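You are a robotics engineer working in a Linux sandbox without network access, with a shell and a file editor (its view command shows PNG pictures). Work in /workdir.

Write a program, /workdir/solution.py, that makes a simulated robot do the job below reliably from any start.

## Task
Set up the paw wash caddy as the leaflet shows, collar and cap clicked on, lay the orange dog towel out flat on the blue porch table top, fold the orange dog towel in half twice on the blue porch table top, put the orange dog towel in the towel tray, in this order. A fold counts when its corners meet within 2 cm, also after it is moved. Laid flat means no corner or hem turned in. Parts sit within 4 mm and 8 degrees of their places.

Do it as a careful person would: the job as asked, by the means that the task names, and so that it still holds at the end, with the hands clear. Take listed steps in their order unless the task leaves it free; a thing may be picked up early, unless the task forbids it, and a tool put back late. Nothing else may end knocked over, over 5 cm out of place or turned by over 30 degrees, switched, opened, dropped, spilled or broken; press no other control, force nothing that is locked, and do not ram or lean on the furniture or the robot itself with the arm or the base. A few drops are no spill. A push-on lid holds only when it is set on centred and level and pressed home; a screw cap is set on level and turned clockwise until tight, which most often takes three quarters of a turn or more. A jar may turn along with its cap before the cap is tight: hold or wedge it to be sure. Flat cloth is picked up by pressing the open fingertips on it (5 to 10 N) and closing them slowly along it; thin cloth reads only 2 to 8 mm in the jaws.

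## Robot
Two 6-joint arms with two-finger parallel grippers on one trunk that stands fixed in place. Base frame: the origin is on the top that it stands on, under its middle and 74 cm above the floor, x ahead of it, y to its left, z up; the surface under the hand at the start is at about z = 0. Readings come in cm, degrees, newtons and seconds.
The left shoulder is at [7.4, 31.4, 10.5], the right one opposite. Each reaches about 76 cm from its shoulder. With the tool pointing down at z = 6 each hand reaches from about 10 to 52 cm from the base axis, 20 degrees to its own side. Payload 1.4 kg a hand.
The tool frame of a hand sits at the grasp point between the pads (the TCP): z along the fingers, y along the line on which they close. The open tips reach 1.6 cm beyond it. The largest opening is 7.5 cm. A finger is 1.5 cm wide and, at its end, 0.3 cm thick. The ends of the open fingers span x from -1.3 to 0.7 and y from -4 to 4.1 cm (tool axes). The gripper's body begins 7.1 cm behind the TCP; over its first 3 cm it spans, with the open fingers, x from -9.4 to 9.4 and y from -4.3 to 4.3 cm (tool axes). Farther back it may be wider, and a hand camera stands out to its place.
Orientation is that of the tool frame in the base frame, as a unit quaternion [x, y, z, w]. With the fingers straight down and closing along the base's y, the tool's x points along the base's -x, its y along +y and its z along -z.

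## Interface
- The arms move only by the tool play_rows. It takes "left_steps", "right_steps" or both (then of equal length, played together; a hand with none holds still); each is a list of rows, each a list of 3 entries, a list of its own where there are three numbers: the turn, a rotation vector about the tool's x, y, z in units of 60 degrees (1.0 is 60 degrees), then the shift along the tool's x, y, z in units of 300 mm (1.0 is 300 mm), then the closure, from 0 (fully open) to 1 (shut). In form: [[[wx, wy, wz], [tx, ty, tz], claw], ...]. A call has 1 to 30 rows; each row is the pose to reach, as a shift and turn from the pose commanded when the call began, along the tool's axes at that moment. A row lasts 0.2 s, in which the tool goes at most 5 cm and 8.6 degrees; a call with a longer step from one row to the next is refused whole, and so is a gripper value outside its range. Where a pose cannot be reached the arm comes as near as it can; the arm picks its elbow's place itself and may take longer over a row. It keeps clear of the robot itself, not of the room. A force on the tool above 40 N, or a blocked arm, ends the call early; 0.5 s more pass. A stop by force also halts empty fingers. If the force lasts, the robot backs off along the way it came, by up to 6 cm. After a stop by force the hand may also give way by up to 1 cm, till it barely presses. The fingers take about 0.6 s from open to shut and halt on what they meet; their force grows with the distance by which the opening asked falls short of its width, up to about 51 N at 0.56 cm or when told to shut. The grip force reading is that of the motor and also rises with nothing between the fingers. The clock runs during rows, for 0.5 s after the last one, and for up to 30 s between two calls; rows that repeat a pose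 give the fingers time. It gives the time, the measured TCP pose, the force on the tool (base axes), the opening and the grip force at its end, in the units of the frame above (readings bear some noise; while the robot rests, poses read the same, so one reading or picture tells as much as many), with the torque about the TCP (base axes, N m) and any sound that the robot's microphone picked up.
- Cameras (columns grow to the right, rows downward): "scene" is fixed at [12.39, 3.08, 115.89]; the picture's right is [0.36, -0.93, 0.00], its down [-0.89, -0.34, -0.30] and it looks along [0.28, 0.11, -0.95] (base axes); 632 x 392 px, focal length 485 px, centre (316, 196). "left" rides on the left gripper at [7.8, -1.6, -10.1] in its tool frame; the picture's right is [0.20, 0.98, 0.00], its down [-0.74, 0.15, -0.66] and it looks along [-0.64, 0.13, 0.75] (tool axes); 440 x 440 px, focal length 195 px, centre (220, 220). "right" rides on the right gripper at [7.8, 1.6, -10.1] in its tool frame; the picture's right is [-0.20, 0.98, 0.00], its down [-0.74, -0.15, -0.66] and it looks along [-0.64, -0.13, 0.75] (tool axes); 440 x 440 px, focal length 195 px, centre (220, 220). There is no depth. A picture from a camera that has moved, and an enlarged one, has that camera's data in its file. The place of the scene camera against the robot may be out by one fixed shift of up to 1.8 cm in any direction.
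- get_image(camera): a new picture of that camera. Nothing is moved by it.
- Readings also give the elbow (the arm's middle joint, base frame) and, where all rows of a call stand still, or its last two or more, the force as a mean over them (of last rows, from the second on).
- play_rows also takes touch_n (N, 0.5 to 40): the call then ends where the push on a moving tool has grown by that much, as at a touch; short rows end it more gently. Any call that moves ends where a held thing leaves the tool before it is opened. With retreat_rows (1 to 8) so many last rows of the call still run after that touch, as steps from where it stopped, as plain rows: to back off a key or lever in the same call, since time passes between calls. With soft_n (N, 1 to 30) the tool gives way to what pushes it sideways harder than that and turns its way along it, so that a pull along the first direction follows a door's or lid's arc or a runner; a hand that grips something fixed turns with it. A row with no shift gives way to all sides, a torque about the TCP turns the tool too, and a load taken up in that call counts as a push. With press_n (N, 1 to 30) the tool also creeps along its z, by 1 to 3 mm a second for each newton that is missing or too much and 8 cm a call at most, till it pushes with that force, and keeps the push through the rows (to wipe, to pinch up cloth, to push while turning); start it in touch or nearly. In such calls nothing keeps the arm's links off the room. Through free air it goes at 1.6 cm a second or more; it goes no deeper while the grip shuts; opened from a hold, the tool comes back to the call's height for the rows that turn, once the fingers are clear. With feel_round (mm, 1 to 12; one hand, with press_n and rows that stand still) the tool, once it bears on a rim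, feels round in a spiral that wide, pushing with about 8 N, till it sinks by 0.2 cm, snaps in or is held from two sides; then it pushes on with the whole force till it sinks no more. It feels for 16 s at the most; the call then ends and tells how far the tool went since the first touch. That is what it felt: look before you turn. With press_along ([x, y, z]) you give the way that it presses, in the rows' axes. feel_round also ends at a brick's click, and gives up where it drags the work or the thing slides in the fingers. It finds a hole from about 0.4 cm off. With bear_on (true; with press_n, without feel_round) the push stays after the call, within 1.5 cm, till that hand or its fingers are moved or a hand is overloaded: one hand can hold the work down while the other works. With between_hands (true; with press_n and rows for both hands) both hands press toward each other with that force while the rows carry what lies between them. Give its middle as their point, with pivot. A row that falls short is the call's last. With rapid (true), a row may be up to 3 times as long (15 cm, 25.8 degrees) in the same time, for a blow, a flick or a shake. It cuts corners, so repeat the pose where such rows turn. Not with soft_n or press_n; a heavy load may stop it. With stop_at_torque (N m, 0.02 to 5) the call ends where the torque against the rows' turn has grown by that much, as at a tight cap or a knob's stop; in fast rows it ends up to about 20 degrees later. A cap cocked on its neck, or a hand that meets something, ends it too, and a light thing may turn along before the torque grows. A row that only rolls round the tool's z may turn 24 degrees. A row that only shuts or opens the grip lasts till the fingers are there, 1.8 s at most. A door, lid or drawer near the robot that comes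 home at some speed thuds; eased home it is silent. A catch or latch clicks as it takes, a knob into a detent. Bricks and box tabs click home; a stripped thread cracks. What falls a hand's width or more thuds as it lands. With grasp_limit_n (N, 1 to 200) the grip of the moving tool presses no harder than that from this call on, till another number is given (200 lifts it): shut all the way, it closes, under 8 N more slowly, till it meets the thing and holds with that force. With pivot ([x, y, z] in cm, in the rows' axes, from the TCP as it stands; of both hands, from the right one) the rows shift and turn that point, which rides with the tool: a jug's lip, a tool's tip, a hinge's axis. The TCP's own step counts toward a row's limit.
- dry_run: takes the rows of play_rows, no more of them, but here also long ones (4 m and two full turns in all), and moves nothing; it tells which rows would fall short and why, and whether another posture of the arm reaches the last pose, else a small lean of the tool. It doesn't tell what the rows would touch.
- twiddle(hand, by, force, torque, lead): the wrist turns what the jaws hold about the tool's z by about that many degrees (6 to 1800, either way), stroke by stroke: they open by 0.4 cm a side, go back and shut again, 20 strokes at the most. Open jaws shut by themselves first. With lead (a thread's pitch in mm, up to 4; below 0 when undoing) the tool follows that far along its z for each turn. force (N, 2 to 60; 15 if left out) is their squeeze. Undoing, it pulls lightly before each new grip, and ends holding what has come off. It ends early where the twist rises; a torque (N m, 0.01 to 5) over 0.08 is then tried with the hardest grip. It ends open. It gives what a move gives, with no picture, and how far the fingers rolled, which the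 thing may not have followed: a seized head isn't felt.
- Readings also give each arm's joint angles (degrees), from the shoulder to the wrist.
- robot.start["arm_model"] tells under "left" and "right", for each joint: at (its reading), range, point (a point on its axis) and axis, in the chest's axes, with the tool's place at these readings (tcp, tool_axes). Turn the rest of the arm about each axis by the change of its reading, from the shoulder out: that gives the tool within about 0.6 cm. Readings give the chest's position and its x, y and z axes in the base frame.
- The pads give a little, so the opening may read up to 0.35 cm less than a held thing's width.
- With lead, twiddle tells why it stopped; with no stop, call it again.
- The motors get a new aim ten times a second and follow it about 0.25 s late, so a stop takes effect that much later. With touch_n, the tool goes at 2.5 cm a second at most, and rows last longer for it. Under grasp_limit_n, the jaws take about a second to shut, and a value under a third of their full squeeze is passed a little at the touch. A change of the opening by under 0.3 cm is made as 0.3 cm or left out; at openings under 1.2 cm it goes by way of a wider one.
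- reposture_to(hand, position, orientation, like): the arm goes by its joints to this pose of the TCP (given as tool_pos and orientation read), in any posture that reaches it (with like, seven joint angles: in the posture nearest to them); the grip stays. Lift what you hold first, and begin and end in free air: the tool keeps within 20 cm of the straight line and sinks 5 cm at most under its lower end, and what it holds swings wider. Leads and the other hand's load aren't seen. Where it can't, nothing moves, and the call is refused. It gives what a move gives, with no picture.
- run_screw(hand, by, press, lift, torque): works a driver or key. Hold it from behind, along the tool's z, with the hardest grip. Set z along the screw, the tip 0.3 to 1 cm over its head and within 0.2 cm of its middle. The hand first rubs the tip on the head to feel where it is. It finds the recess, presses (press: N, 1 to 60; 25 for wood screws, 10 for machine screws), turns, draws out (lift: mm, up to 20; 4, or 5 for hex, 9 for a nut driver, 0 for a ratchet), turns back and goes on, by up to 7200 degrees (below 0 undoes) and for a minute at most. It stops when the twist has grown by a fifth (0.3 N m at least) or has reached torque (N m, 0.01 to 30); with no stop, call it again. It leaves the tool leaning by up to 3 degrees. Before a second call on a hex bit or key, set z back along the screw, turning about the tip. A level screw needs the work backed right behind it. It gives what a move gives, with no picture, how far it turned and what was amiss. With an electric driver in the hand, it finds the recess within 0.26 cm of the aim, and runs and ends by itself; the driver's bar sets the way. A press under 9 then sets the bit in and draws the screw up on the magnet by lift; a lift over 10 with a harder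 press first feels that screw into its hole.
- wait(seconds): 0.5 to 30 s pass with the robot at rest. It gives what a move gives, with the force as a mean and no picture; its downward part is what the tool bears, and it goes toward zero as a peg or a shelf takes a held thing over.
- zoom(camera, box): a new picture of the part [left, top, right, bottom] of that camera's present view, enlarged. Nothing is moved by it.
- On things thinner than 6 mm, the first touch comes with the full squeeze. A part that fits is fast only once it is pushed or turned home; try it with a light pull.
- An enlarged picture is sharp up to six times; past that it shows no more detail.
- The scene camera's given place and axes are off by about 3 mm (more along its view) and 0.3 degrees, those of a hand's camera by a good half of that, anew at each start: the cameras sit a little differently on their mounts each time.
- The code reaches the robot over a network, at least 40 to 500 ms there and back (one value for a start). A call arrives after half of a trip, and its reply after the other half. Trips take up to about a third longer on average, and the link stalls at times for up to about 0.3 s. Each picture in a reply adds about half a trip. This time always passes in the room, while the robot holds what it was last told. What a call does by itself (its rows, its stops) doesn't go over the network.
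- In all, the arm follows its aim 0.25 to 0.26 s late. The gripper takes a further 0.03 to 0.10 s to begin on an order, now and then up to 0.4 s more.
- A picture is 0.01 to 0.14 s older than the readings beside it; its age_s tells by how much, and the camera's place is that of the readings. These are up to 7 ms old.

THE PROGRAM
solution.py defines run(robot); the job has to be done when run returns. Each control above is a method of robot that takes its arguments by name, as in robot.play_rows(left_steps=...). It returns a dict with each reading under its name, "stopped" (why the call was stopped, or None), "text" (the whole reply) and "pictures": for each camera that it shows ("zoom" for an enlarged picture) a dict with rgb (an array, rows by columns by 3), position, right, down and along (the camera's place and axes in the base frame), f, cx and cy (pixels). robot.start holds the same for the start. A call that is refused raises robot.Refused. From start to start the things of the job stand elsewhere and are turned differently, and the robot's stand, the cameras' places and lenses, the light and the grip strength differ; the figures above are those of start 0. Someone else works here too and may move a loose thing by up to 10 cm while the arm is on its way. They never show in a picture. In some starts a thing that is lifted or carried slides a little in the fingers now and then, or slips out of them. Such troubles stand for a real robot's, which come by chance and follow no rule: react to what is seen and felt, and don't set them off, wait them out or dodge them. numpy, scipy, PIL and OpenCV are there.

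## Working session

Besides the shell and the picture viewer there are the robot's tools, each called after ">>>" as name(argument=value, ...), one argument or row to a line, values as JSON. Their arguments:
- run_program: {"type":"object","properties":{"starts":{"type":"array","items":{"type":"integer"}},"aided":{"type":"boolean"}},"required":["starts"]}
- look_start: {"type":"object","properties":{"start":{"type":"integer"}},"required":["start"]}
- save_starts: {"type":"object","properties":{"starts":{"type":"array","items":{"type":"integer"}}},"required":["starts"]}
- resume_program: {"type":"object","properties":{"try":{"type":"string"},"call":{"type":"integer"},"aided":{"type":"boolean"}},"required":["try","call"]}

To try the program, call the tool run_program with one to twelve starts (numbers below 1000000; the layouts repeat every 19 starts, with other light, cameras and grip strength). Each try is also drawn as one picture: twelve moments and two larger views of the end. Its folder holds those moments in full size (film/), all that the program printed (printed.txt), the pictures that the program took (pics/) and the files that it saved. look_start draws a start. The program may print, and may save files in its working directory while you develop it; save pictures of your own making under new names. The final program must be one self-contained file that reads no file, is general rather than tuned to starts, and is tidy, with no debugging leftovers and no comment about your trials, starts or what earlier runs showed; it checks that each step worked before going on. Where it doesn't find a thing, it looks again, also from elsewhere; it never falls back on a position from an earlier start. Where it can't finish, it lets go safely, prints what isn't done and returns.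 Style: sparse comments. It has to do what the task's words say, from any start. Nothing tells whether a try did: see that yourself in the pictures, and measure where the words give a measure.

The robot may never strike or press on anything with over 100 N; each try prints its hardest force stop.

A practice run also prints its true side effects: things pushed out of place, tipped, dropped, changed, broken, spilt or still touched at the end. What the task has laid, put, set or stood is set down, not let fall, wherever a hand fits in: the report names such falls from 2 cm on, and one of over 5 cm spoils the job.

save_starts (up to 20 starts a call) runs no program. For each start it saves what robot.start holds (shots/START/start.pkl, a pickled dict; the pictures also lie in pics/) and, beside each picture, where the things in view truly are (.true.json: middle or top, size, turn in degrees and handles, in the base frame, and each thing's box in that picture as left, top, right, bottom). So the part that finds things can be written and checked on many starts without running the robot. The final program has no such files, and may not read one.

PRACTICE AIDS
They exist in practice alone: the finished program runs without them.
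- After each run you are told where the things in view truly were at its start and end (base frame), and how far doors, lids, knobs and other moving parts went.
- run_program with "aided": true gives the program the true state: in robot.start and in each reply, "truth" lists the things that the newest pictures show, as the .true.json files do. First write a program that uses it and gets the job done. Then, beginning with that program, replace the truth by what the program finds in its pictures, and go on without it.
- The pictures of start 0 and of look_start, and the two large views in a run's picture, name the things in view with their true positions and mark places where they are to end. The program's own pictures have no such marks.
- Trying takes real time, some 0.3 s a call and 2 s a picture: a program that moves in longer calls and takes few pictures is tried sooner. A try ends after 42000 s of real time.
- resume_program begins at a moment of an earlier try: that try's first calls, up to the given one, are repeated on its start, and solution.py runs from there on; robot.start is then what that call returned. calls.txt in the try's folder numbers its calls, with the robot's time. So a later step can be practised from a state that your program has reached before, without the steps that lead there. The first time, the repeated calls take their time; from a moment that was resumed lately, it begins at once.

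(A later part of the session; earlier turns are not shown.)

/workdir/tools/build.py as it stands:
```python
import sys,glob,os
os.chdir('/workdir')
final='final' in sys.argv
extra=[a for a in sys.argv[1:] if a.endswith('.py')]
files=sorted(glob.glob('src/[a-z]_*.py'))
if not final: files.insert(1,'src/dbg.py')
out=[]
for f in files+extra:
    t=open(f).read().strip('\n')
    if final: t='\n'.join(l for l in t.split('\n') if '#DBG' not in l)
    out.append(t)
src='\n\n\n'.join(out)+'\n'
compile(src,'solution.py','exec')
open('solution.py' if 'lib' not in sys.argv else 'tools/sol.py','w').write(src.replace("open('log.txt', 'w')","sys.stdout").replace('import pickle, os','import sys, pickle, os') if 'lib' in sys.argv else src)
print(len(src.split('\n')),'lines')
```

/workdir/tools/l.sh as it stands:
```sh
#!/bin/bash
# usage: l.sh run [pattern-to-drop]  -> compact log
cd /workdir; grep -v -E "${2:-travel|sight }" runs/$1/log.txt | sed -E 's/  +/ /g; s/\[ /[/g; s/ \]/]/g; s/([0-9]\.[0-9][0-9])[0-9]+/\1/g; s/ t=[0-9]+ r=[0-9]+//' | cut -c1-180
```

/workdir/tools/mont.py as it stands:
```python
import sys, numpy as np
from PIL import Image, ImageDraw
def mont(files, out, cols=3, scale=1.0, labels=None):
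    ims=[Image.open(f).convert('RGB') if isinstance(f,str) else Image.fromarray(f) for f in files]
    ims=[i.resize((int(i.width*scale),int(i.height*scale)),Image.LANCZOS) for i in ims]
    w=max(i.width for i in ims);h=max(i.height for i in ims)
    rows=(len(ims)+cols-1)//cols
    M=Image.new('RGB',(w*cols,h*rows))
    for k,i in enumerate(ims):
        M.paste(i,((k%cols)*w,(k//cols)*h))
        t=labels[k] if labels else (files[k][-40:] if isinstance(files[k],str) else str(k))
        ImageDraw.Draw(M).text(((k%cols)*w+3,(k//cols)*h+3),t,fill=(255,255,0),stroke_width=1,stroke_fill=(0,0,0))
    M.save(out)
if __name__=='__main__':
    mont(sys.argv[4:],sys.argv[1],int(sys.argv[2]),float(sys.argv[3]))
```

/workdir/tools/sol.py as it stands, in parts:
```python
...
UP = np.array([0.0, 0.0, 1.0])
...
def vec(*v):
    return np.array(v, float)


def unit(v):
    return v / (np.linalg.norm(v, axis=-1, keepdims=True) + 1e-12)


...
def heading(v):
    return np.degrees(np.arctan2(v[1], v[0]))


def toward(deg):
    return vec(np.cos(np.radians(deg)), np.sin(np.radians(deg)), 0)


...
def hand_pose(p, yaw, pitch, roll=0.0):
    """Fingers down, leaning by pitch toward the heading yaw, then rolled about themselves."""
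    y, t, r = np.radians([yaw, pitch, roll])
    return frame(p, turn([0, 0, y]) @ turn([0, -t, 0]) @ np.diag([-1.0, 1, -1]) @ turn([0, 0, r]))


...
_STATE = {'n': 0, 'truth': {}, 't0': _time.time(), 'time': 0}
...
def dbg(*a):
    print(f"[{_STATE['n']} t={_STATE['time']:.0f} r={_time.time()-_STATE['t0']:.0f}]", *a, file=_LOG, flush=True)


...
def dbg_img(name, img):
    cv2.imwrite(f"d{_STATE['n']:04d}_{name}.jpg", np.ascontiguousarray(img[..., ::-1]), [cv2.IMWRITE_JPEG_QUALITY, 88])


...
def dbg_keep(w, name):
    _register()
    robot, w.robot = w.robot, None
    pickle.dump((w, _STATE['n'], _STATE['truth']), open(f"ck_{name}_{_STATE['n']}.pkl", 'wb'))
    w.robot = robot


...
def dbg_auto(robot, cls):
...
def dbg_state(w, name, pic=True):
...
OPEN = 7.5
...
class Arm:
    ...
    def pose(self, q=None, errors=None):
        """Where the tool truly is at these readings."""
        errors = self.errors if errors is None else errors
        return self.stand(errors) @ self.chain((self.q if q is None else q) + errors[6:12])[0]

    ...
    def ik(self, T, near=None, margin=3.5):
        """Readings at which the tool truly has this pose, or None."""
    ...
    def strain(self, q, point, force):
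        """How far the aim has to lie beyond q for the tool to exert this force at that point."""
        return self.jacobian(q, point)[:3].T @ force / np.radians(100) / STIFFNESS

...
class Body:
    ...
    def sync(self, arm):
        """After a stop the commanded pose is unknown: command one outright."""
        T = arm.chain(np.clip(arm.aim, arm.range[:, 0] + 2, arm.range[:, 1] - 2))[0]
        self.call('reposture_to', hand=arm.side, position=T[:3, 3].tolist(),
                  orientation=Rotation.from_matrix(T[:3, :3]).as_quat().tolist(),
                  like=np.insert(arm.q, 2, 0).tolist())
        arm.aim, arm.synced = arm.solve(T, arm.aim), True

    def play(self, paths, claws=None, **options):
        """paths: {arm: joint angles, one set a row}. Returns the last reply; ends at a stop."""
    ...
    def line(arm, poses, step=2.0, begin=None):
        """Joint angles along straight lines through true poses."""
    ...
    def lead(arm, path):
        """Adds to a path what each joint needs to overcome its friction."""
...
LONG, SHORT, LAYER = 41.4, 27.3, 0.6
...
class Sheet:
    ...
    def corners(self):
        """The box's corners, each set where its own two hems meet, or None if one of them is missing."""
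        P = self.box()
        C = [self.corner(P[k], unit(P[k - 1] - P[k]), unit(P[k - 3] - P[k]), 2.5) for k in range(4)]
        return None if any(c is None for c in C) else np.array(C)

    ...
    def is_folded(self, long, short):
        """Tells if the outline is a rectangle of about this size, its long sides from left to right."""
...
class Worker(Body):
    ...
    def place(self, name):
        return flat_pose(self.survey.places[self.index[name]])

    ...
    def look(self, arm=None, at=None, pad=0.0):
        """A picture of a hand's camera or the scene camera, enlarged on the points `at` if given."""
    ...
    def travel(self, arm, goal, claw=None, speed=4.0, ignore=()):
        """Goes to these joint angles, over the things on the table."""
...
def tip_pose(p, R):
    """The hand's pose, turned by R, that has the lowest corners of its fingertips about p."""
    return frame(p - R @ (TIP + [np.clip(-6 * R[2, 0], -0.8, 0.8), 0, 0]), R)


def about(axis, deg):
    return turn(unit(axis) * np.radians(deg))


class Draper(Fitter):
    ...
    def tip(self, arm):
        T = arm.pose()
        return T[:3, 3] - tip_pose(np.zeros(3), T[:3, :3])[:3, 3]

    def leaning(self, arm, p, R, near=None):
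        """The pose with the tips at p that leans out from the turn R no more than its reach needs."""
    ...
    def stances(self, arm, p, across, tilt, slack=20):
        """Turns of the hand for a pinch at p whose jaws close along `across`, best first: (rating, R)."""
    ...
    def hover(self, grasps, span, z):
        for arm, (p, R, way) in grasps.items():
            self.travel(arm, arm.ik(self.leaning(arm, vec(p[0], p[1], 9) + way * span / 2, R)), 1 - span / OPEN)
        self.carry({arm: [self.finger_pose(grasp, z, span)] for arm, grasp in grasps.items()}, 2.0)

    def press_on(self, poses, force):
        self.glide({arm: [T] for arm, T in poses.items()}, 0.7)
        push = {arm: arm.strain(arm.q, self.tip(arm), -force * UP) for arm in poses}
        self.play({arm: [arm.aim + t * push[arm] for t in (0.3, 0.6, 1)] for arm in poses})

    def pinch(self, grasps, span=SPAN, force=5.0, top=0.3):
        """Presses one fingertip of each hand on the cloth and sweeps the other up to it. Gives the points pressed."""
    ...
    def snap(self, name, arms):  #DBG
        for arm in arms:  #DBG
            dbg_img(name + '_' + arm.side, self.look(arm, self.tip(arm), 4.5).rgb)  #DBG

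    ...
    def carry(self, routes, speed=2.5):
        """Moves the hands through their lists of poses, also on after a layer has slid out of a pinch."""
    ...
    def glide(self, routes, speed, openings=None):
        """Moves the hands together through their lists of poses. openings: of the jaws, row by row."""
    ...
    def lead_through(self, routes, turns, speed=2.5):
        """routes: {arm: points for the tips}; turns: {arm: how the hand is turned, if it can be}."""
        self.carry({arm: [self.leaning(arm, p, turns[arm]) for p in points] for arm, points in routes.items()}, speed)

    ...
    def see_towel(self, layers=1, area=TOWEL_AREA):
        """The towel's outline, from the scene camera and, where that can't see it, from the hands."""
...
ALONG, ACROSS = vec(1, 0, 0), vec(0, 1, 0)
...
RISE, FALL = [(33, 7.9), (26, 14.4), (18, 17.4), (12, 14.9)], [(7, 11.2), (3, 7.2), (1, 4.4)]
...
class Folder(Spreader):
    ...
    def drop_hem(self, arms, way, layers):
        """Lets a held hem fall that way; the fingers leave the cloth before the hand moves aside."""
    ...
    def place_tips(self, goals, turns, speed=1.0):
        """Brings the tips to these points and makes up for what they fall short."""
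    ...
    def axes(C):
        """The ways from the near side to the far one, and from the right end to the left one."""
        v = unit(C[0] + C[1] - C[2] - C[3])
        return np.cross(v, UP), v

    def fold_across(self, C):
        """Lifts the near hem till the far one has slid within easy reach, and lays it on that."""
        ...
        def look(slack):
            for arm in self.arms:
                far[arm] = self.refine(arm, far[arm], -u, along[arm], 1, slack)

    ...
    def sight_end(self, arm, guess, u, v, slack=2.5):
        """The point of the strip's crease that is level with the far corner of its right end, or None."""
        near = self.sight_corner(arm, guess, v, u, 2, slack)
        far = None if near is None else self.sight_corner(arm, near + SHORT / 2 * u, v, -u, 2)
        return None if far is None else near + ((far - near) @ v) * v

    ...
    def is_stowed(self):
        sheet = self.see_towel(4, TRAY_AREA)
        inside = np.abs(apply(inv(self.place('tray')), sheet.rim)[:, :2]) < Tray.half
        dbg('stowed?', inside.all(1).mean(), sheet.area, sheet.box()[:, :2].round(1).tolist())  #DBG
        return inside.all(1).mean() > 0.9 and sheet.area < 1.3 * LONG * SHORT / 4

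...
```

```bash
cd /workdir && cat > /tmp/exp.py <<'E'
STAGGER=0.0
INSET=3.0
def ridge_turn(yaw,pitch,tilt):
    return about(toward(yaw),-tilt)@hand_pose(np.zeros(3),yaw,pitch)[:3,:3]
def side(w,name):
    dbg_img('side_'+name,w.look(w.left).rgb); dbg('tip',w.tip(w.right),w.right.opening); dbg_state(w,name)
def go(w,pts,speed=1.5):
    w.carry({w.right:[w.leaning(w.right,p,R) for p,R in pts]},speed)
def run(robot):
    w=dbg_auto(robot,Folder); arm=w.right
    if _STATE['from']=='flat':
        s=w.see_towel(); w.fold_across(s.corners())
    s=w.see_towel(2); dbg_state(w,'half'); dbg_keep(w,'half'); s.is_folded(LONG,SHORT/2)
    C=s.corners(); u,v=w.axes(C); h=heading(u); p=(C[1]+C[2])/2-INSET*u+0.2*v
    R=ridge_turn(h,12,0); SP=6
    w.hover({arm:(p+SP/2*v,R,-v)},SP,4)
    w.press_on({arm:tip_pose(p+0.9*UP,R)},8); dbg('pressed',p,w.tip(arm)-p,arm.force); dbg_state(w,'pressed')
    if w.play({arm:[arm.aim]*10},{arm:np.linspace(1-SP/OPEN,1,9)[1:]})['stopped']: w.sync(arm)
    w.play({arm:[arm.q+t*(arm.aim-arm.q) for t in(.5,0,0)]},{arm:1})
    dbg('pleat',arm.opening); dbg_state(w,'pleat')
    go(w,[(p+z*UP,ridge_turn(h,a,0)) for z,a in((4,12),(12,20),(25,40))],2); dbg_state(w,'up')
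    w.travel(w.left,w.left.ik(hand_pose(vec(17,14,17),-60,25)))
    tray=w.place('tray')[:3,3]*[1,1,0]; rim=tray+vec(-6,10,0); t=ACROSS
    go(w,[(rim-8*t+25*UP,ridge_turn(20,35,30))],2); side(w,'hang')
    go(w,[(rim+d*t+z*UP,ridge_turn(20,a,b)) for d,z,a,b in((-7,22,30,40),(-3,18.5,30,40),(5,16.5,30,40))]); side(w,'quarter0')
    go(w,[(rim+d*t+z*UP,ridge_turn(20,a,b)) for d,z,a,b in((11,11,30,40),(16,7,25,40))]); side(w,'quarter1')
    go(w,[(rim+d*t+z*UP,ridge_turn(20,a,b)) for d,z,a,b in((22,4,22,35),(27,1.8,20,28))]); side(w,'quarter2')
    w.play({arm:[arm.aim]*4},{arm:1-np.linspace(1.5,4,4)/OPEN})
    go(w,[(rim+d*t+z*UP,ridge_turn(20,20,20)) for d,z in((28.5,4),(30,9))]); side(w,'quarter3')
    s=w.see_towel(4); dbg_state(w,'quarter'); dbg_keep(w,'quarter'); s.is_folded(LONG/2,SHORT/2)
    C=s.corners(); u,v=w.axes(C); h=heading(u); dbg('axis',h)
    R=ridge_turn(h,12,13); grasp=(C[1]-3.4*v-3.0*u,R,v)
    w.hover({arm:grasp},5,5)
    w.pinch({arm:grasp},5,7,0.7); w.snap('shut',[arm]); dbg_state(w,'quarter_scoop')
    p=w.tip(arm)*[1,1,0]
    go(w,[(p+z*UP-d*v,ridge_turn(h,a,13)) for d,z,a in((0,4,12),(3,12,20),(10,25,35))],2); dbg_state(w,'up')
    a=p-10*v+25*UP; t=toward(160); rim=tray+vec(14,-4,0); b=rim-5*t+25*UP
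    go(w,[(a+k*(b-a),ridge_turn(h+k*(90-h),35-15*k,13+25*k)) for k in(.25,.5,.75,1)],2); dbg_state(w,'hang')
    go(w,[(rim+d*t+z*UP,ridge_turn(90,a,b)) for d,z,a,b in((-5,22,20,45),(-2,18.5,20,45),(5,16,20,45))]); dbg_state(w,'tray0')
    go(w,[(rim+d*t+z*UP,ridge_turn(90,a,b)) for d,z,a,b in((11,11,15,45),(16,7,12,45))]); dbg_state(w,'tray1')
    go(w,[(rim+d*t+z*UP,ridge_turn(90,a,b)) for d,z,a,b in((21,4,12,35),(23,2.2,12,25))]); dbg_state(w,'tray2')
    w.play({arm:[arm.aim]*4},{arm:1-np.linspace(1.5,3.5,4)/OPEN})
    go(w,[(rim+d*t+z*UP,ridge_turn(90,12,20)) for d,z in((24.5,5),(26,10))])
    w.is_stowed(); dbg_state(w,'tray')
E
python3 tools/build.py /tmp/exp.py
cat > tools/r.sh <<'E'
#!/bin/bash
# usage: r.sh skip-lines -> compact log of last run; v/a.png side views (upright), v/b.png scene views
cd /workdir; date; R=$(ls runs | tail -1); tools/l.sh $R | tail -n +${1:-1}
python3 - $R <<'P'
from PIL import Image
import glob,sys
fs=sorted(glob.glob('runs/%s/d*side*.jpg'%sys.argv[1]))[:8]
W=Image.new('RGB',(4*400,400*((len(fs)+3)//4) or 1))
for i,f in enumerate(fs): W.paste(Image.open(f).crop((60,0,380,320)).resize((400,400),Image.LANCZOS).rotate(180),((i%4)*400,(i//4)*400))
W.save('v/a.png')
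P
python3 tools/mont.py v/b.png 4 0.6 $(ls runs/$R/d*towel*.jpg)
E
chmod +x tools/r.sh
```

```text
2541 lines
```

>>> resume_program(
  try="043_start46",
  call=349,
  aided=true,
)

```text
start 46: the program ran to its end; ended at 616 s after 94 calls; force stops 0; side effects: none; picture: runs/046_start46/film.png
truly, at the start (base frame, cm): paw washer middle [29.6, 36.6, 4.1], turned 116.0 degrees; paw soap middle [26.7, 13.5, 5.0], turned -80.0 degrees; paw balm stick middle [53.1, 17.7, 3.8], turned 39.0 degrees; mud brush middle [54.9, 43.9, 3.5], turned 88.0 degrees; bristle liner middle [32.2, 25.1, 4.5], turned 146.0 degrees; splash collar middle [46.8, 47.0, 1.4], turned -30.0 degrees; balm cap middle [34.8, 51.2, 1.1], turned 0.0 degrees; orange dog towel middle [40.7, -4.8, 2.3], its own corners [[45.6, -6.3, 0.3], [50.5, 3.1, 0.3], [45.6, -3.2, 4.6], [35.5, -21.3, 1.9]], 26% lying open; blue porch table top top [57.5, 0.0, 0.0], turned -180.0 degrees; tray top [40.0, -35.0, 0.4], turned -90.0 degrees; towel tray middle [40.0, -35.0, 1.5], turned -90.0 degrees; paw wash caddy middle [50.0, 29.5, 1.5], turned -90.0 degrees
truly, at the end (base frame, cm): paw washer middle [53.1, 32.8, 4.6], turned 105.0 degrees; paw soap middle [54.1, 25.4, 5.5], turned -46.0 degrees; paw balm stick middle [45.8, 25.3, 4.3], turned 39.0 degrees; mud brush middle [45.2, 33.0, 4.0], turned 76.0 degrees; bristle liner middle [53.1, 32.9, 5.4], turned 162.0 degrees; splash collar middle [53.1, 32.8, 8.9], turned -19.0 degrees; balm cap middle [45.8, 25.3, 7.5], turned -43.0 degrees; orange dog towel middle [40.2, -34.9, 1.7], its own corners [[50.8, -30.8, 1.2], [49.5, -29.3, 0.7], [49.6, -26.4, 1.4], [50.6, -29.2, 1.4]], 28% lying open; blue porch table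 top top [57.5, 0.0, 0.0], turned -180.0 degrees; tray top [40.0, -35.0, 0.4], turned -90.0 degrees; towel tray middle [40.0, -35.0, 1.5], turned -90.0 degrees; paw wash caddy middle [50.0, 29.5, 1.5], turned -90.0 degrees
```

```bash
cd /workdir && tools/r.sh 18
```

```text
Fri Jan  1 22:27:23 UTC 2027
[383] towel [[38.1, 19.8, 0.3], [38.1, 19.6, 1.6], [39.7, -21.3, 1.4], [39.4, -21.3, 0.3]] open 0.51 top 1.9
[384] TOWEL half [[38.1, 19.8, 0.3], [38.1, 19.6, 1.6], [39.7, -21.3, 1.4], [39.4, -21.3, 0.3]] top 1.9
[384] A-B [0. 0.2] D-C [-0.3 0.]
[384] folded? [[24.4, 20.1], [37.8, 20.2], [39.5, -20.5], [26.6, -21.6]] [0.41 -0.24 -0.69 -0.66] 1.00 ledge 0.4
[388] pressed [35.65 -0.09 0.] [-0.25 -0.15 0.5] [-0.7 -0.8 7.5]
[389] TOWEL pressed [[38.1, 19.8, 0.3], [38.1, 19.6, 1.6], [39.7, -21.3, 1.4], [39.4, -21.3, 0.3]] top 1.9
[391] pleat 0.9
[392] TOWEL pleat [[39.4, 17.0, 0.3], [39.4, 16.2, 1.7], [40.9, -19.1, 1.4], [40.5, -19.2, 0.3]] top 3.1
[394] TOWEL up [[46.3, 0.0, 7.3], [44.6, 2.6, 8.1], [47.6, -3.2, 9.2], [46.5, -1.1, 7.5]] top 27.1
[397] tip [33.52 -32.56 24.82] 0.77
[398] TOWEL hang [[43.3, -30.5, 7.9], [41.3, -28.7, 8.3], [45.4, -32.7, 10.1], [43.8, -31.4, 8.2]] top 27.3
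[400] tip [33.82 -19.46 15.83] 0.76
[401] TOWEL quarter0 [[43.2, -28.1, 0.8], [43.2, -26.4, 1.3], [45.4, -28.0, 3.2], [43.8, -28.4, 1.3]] top 17.8
[401] A-B [0. -1.7] D-C [-1.6 -0.4] B-C [-2.2 1.6] A-D [-0.6 0.3] max 2.72
[403] tip [33.91 -8.61 6.69] 0.76
[404] TOWEL quarter1 [[43.7, -23.6, 1.1], [43.6, -21.9, 0.3], [46.0, -22.4, 2.2], [44.4, -23.6, 1.5]] top 8.5
[404] A-B [0.1 -1.7] D-C [-1.6 -1.2] B-C [-2.4 0.5] A-D [-0.7 0.] max 2.59
[406] tip [34.11 1.6 2.06] 0.76
[407] TOWEL quarter2 [[44.1, -15.5, 0.5], [44.1, -13.9, 0.3], [46.5, -14.3, 2.0], [45.0, -15.5, 1.0]] top 3.9
[407] A-B [0. -1.6] D-C [-1.5 -1.2] B-C [-2.4 0.4] A-D [-0.9 0.] max 2.68
[410] tip [34.27 5.2 8.79] 4.05
[411] TOWEL quarter3 [[44.1, -15.3, 0.5], [44.1, -13.6, 0.3], [46.5, -14.1, 2.1], [45.0, -15.2, 0.9]] top 3.2
[411] A-B [0. -1.7] D-C [-1.5 -1.1] B-C [-2.4 0.5] A-D [-0.9 -0.1] max 2.68
[414] towel [[44.1, -15.3, 0.5], [44.1, -13.6, 0.3], [46.5, -14.1, 2.1], [45.0, -15.2, 0.9]] open 0.28 top 3.2
[415] TOWEL quarter [[44.1, -15.3, 0.5], [44.1, -13.6, 0.3], [46.5, -14.1, 2.1], [45.0, -15.2, 0.9]] top 3.2
[415] A-B [0. -1.7] D-C [-1.5 -1.1] B-C [-2.4 0.5] A-D [-0.9 -0.1] max 2.68
[415] folded? [[24.7, -1.9], [36.4, 4.1], [46.2, -13.4], [33.6, -21.7]] [0.99 -0.46 -0.67 1.42] 1.05 ledge 1.6
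[415] axis 26.57
[419] pressed [-0.19 0. 1.13 10.2]
[420] shut [-0.1 1.03 1.07 0.92 49.9]
[421] grip 0.92
[423] TOWEL quarter_scoop [[44.1, -14.3, 0.5], [44.0, -12.7, 0.3], [46.4, -13.0, 2.1], [44.9, -14.3, 1.0]] top 4.2
[423] A-B [0.1 -1.6] D-C [-1.5 -1.3] B-C [-2.4 0.3] A-D [-0.8 0.] max 2.64
[425] TOWEL up [[46.6, -5.0, 7.5], [42.1, -2.6, 7.6], [49.9, -5.4, 11.1], [47.4, -5.1, 8.7]] top 27.8
[427] TOWEL hang [[59.7, -36.7, 6.2], [56.3, -38.4, 6.4], [61.2, -33.5, 9.5], [59.9, -35.9, 7.5]] top 26.6
[429] TOWEL tray0 [[58.5, -33.3, 0.3], [54.3, -34.0, 0.3], [57.5, -29.8, 2.4], [58.2, -32.0, 1.0]] top 17.4
[429] A-B [4.2 0.7] D-C [0.7 -2.2] B-C [-3.2 -4.2] A-D [0.3 -1.3] max 5.28
[431] TOWEL tray1 [[53.6, -31.9, 3.3], [53.1, -30.5, 0.7], [52.9, -27.7, 2.8], [53.6, -30.3, 3.4]] top 8.8
[431] A-B [0.5 -1.4] D-C [0.7 -2.6] B-C [0.2 -2.8] A-D [0. -1.6] max 4.26
[433] TOWEL tray2 [[50.9, -30.9, 1.2], [49.6, -29.4, 0.7], [49.7, -26.5, 1.4], [50.7, -29.2, 1.4]] top 5.1
[433] A-B [1.3 -1.5] D-C [1. -2.7] B-C [-0.1 -2.9] A-D [0.2 -1.7] max 4.56
[442] towel [[50.8, -30.8, 1.2], [49.5, -29.3, 0.7], [49.6, -26.4, 1.4], [50.6, -29.2, 1.4]] open 0.28 top 4.1
[442] stowed? 1.0 327.73 [[28.9, -27.3], [52.2, -25.7], [53.3, -42.3], [30.1, -43.9]]
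[443] TOWEL tray [[50.8, -30.8, 1.2], [49.5, -29.3, 0.7], [49.6, -26.4, 1.4], [50.6, -29.2, 1.4]] top 4.1
[443] A-B [1.3 -1.5] D-C [1. -2.8] B-C [-0.1 -2.9] A-D [0.2 -1.6] max 4.56
```

View /workdir/v/b.png

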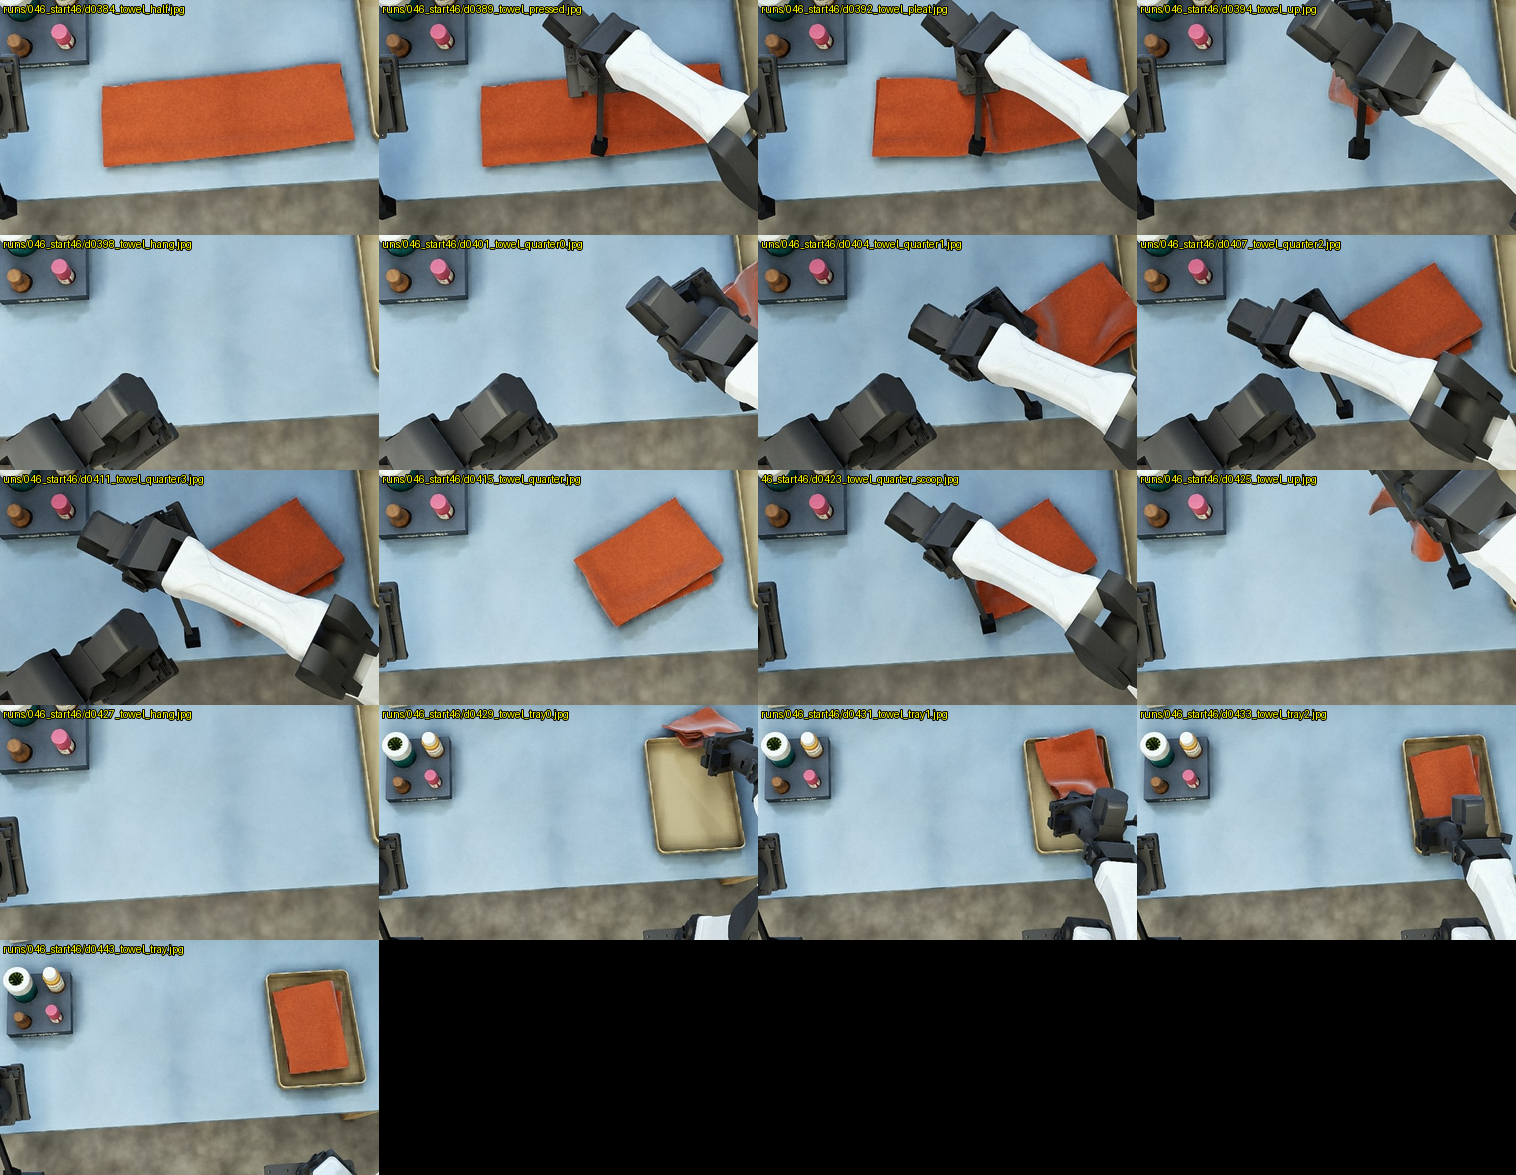

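```bash
cd /workdir
cat > /tmp/exp.py <<'E'
STAGGER=0.7
ALPHA=50
def low_pose(p,R,opening):
    jaw=-R[:,1]*np.sign(R[2,1])
    return tip_pose(p-(0.3+opening/2)*jaw,R)
def low_tip(w,arm):
    R=arm.pose()[:3,:3]; jaw=-R[:,1]*np.sign(R[2,1])
    return w.tip(arm)+(0.3+arm.opening/2)*jaw
def wedge(w,arm,c,inward,R,bite,span,name):
    w.travel(arm,arm.ik(w.leaning(arm,c-2*inward+9*UP,R)),1-span/OPEN)
    w.carry({arm:[low_pose(c-2*inward+1.5*UP,R,span)]},2)
    w.press_on({arm:low_pose(c-2*inward,R,span)},3)
    dbg('down',low_tip(w,arm)-c,arm.force); w.snap(name+'0',[arm])
    push=arm.strain(arm.q,w.tip(arm),-3*UP)
    z=low_tip(w,arm)[2]
    path=w.line(arm,[low_pose(c+bite*inward+z*UP,R,span)],0.6)
    w.play({arm:[q+push for q in w.lead(arm,path)]})
    dbg('under',low_tip(w,arm)-c,arm.force); w.snap(name+'1',[arm]); dbg_state(w,'under',False)
    p=low_tip(w,arm); widths=np.linspace(span,0,5)[1:]
    q=[arm.ik(low_pose(p,R,max(x,0.6)),arm.q,0) for x in [span,*widths]]
    w.play({arm:[arm.aim-0.7*push+q[k]-q[0] for k in(1,2,3,4,4,4,4)]},{arm:1-widths/OPEN})
    w.play({arm:[arm.q+t*(arm.aim-arm.q) for t in(.5,0,0)]},{arm:1})
    dbg('wedge',w.tip(arm)-c,arm.opening); w.snap(name+'2',[arm]); dbg_state(w,'shut',False)
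def run(robot):
    w=dbg_auto(robot,Folder); arm=w.left
    w.home=w.home-2*ALONG
    s=w.see_towel(); w.fold_across(s.corners())
    s=w.see_towel(2); dbg_state(w,'half'); dbg_keep(w,'half'); s.is_folded(LONG,SHORT/2)
    C=s.corners(); u,v=w.axes(C)
    c=C[1]-4.5*u
    opts=w.stances(arm,c,v,ALPHA,0); R=opts[0][1]; dbg('stance',round(opts[0][0],2),R[:,2],R[:,0])
    wedge(w,arm,c,-v,R,2.5,3.2,'wedge')
    a=(C[1]-w.tip(arm))@v; b=(w.tip(arm)-C[0])@u; turns={arm:R}
    start, slide = w.tip(arm) * [1, 1, 0], max(2.5, -4 - C[2, 1])
    t=unit(v-0.25*u)
    w.lead_through({arm: [start + 1.5 * t + 2.5 * UP, start + slide * t + 4 * UP]}, turns, 2.0)
    end = w.sight_end(None, C[3] + slide * v + 1 * u, u, v, 7); dbg_state(w,'drag')
    dbg('a',a,'b',b,'a_eff',LONG-np.linalg.norm(w.tip(arm)-end-b*u))
    v = unit((w.tip(arm) - end - b * u) * [1, 1, 0]); u = np.cross(v, UP)
    def route(steps,tilts):
        return {arm:[w.leaning(arm,end + (a - 0.5 + d) * v + (b - 0.3) * u + h * UP,about(u,k)@R) for (d,h),k in zip(steps,tilts)]}
    w.carry(route(RISE,(10,20,30,40)),2.0)
    seen = w.sight_end(arm, end, u, v)
    end = end if seen is None or np.linalg.norm(seen - end) > 2.5 else seen
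    w.carry(route(FALL,(50,60,60)),1.5)
    turns={arm:about(u,60)@R}
    w.place_tips({arm: end + (a - 0.5) * v + (b - 0.3) * u + 1.9 * UP}, turns)
    w.drop_hem([arm], -v, 2)
    s=w.see_towel(4); dbg_state(w,'quarter'); dbg_keep(w,'quarter'); s.is_folded(LONG/2,SHORT/2)
    C=s.corners(); u,v=w.axes(C); arm=w.right; c=C[2]-3.5*u
    opts=w.stances(arm,c,-v,ALPHA,0); R=opts[0][1]; dbg('stance',round(opts[0][0],2),R[:,2],R[:,0])
    wedge(w,arm,c,v,R,3.5,4.5,'pile')
    p=w.tip(arm)*[1,1,0]
    w.lead_through({arm:[p+3*UP,p+6*v+22*UP]},{arm:R},1.5); dbg_state(w,'hang')
    tray=w.place('tray')[:3,3]*[1,1,0]; goal=tray+vec(-7.5,-3.3,0); t=toward(15)
    swing=-heading(v); A,B=p+6*v+22*UP,goal+18*t+22*UP
    w.carry({arm:[w.leaning(arm,A+k*(B-A),about(UP,k*swing)@R) for k in(.25,.5,.75,1)]},2.0)
    R=about(UP,swing)@R
    w.lead_through({arm:[goal+d*t+h*UP for d,h in((17,18),(13,12.5),(8,7.5),(3,4.5))]},{arm:R},1.2)
    R=about(ACROSS,12)@R
    w.lead_through({arm:[goal+2*UP]},{arm:R},1.2); dbg_state(w,'tray_down'); w.snap('tray',[arm])
    p=low_tip(w,arm); widths=np.linspace(1.5,4,4)
    w.glide({arm:[low_pose(p,R,4)]},0.5,widths)
    w.carry({arm:[low_pose(p-d*ALONG+z*UP,R,4) for d,z in((2.5,1.5),(4,4),(5,9))]},1.0)
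    w.is_stowed(); dbg_state(w,'tray')
E
python3 tools/build.py /tmp/exp.py
```

```text
2562 lines
```

>>> resume_program(
  try="043_start46",
  call=349,
  aided=true,
)

```text
start 46: the program crashed; ended at 556 s after 62 calls; force stops 0; side effects: none; picture: runs/047_start46/film.png
truly, at the start (base frame, cm): paw washer middle [29.6, 36.6, 4.1], turned 116.0 degrees; paw soap middle [26.7, 13.5, 5.0], turned -80.0 degrees; paw balm stick middle [53.1, 17.7, 3.8], turned 39.0 degrees; mud brush middle [54.9, 43.9, 3.5], turned 88.0 degrees; bristle liner middle [32.2, 25.1, 4.5], turned 146.0 degrees; splash collar middle [46.8, 47.0, 1.4], turned -30.0 degrees; balm cap middle [34.8, 51.2, 1.1], turned 0.0 degrees; orange dog towel middle [40.7, -4.8, 2.3], its own corners [[45.6, -6.3, 0.3], [50.5, 3.1, 0.3], [45.6, -3.2, 4.6], [35.5, -21.3, 1.9]], 26% lying open; blue porch table top top [57.5, 0.0, 0.0], turned -180.0 degrees; tray top [40.0, -35.0, 0.4], turned -90.0 degrees; towel tray middle [40.0, -35.0, 1.5], turned -90.0 degrees; paw wash caddy middle [50.0, 29.5, 1.5], turned -90.0 degrees
truly, at the end (base frame, cm): paw washer middle [53.1, 32.8, 4.6], turned 105.0 degrees; paw soap middle [54.1, 25.4, 5.5], turned -46.0 degrees; paw balm stick middle [45.8, 25.3, 4.3], turned 39.0 degrees; mud brush middle [45.2, 33.0, 4.0], turned 76.0 degrees; bristle liner middle [53.1, 32.9, 5.4], turned 162.0 degrees; splash collar middle [53.1, 32.8, 8.9], turned -19.0 degrees; balm cap middle [45.8, 25.3, 7.5], turned -43.0 degrees; orange dog towel middle [30.3, 4.9, 1.2], its own corners [[42.8, 10.2, 0.3], [35.5, -6.1, 1.6], [37.4, -6.6, 1.5], [37.1, -6.9, 0.6]], 34% lying open; blue porch table top top [57.5, 0.0, 0.0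], turned -180.0 degrees; tray top [40.0, -35.0, 0.4], turned -90.0 degrees; towel tray middle [40.0, -35.0, 1.5], turned -90.0 degrees; paw wash caddy middle [50.0, 29.5, 1.5], turned -90.0 degrees
Traceback (most recent call last):
  File "solution.py", line 2546, in run
    C=s.corners(); u,v=w.axes(C); arm=w.right; c=C[2]-3.5*u
                       ~~~~~~^^^
  File "solution.py", line 2311, in axes
    v = unit(C[0] + C[1] - C[2] - C[3])
             ~^^^
TypeError: 'NoneType' object is not subscriptable
```

```bash
cd /workdir && tools/r.sh 17; python3 tools/mont.py v/a.png 4 0.8 $(ls runs/$(ls runs | tail -1)/d*.jpg | grep -E 'wedge|pile|tray_r')
```

```text
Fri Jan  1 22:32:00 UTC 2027
[377] TOWEL down [[35.6, 20.2, 0.3], [34.3, 18.8, 2.3], [36.9, -21.5, 0.7], [37.6, -21.3, 0.3]] top 3.3
[383] towel [[35.5, 20.2, 0.3], [36.0, 19.2, 1.3], [37.9, -21.3, 1.4], [37.8, -21.1, 0.4]] open 0.52 top 2.0
[384] TOWEL half [[35.5, 20.2, 0.3], [36.0, 19.2, 1.3], [37.9, -21.3, 1.4], [37.8, -21.1, 0.4]] top 2.0
[384] A-B [-0.5 1.] D-C [-0.1 0.2]
[384] folded? [[22.5, 20.0], [35.5, 20.8], [37.7, -20.6], [24.3, -21.6]] [0.2 -0.56 -0.04 -0.28] 1.00 ledge 0.5
[384] stance 1.48 [0.04 -0.77 -0.64] [-1. -0.05 0.]
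[388] down [-0.09 2.15 -0.08] [0.2 2.3 5.5]
[390] under [0.6 -1.32 -0.03] [1.5 4.3 3.8]
[391] TOWEL under [[35.8, 18.8, 0.3], [36.2, 18.5, 1.7], [37.9, -21.3, 1.4], [37.8, -21.1, 0.4]] top 2.4
[393] wedge [0.42 -2.95 1.18] 0.27
[394] TOWEL shut [[35.2, 18.1, 0.3], [35.6, 18.1, 2.2], [37.9, -21.3, 1.4], [37.8, -21.1, 0.4]] top 2.4
[396] corner None [24.53 -5.] [-0.82 -2.64] tip None
[397] corner None [37.35 -6.98] [-0. 1.02] tip None
[398] TOWEL drag [[34.9, 32.6, 0.3], [30.9, 33.7, 4.6], [37.5, -6.4, 1.5], [37.1, -6.6, 0.5]] top 4.8
[398] a 2.96 b 8.86 a_eff 1.13
[400] corner left [23.67 -6.63] [-0.11 -1.58] tip [29.9 8.77 14.66]
[401] corner left [37.07 -6.31] [0.22 0.2] tip [29.9 8.77 14.66]
[403] placed [0.1 -0.2 -0.1]
[404] TOWEL down [[42.7, 10.2, 0.3], [35.6, -5.0, 3.1], [37.4, -6.6, 1.5], [37.1, -6.9, 0.6]] top 3.7
[410] towel [[42.8, 10.2, 0.3], [35.5, -6.1, 1.6], [37.4, -6.6, 1.5], [37.1, -6.9, 0.6]] open 0.34 top 3.7
[411] TOWEL quarter [[42.8, 10.2, 0.3], [35.5, -6.1, 1.6], [37.4, -6.6, 1.5], [37.1, -6.9, 0.6]] top 3.7
[411] A-B [7.3 16.3] D-C [-0.3 -0.3] B-C [-1.9 0.5] A-D [5.7 17.1] max 18.02
```

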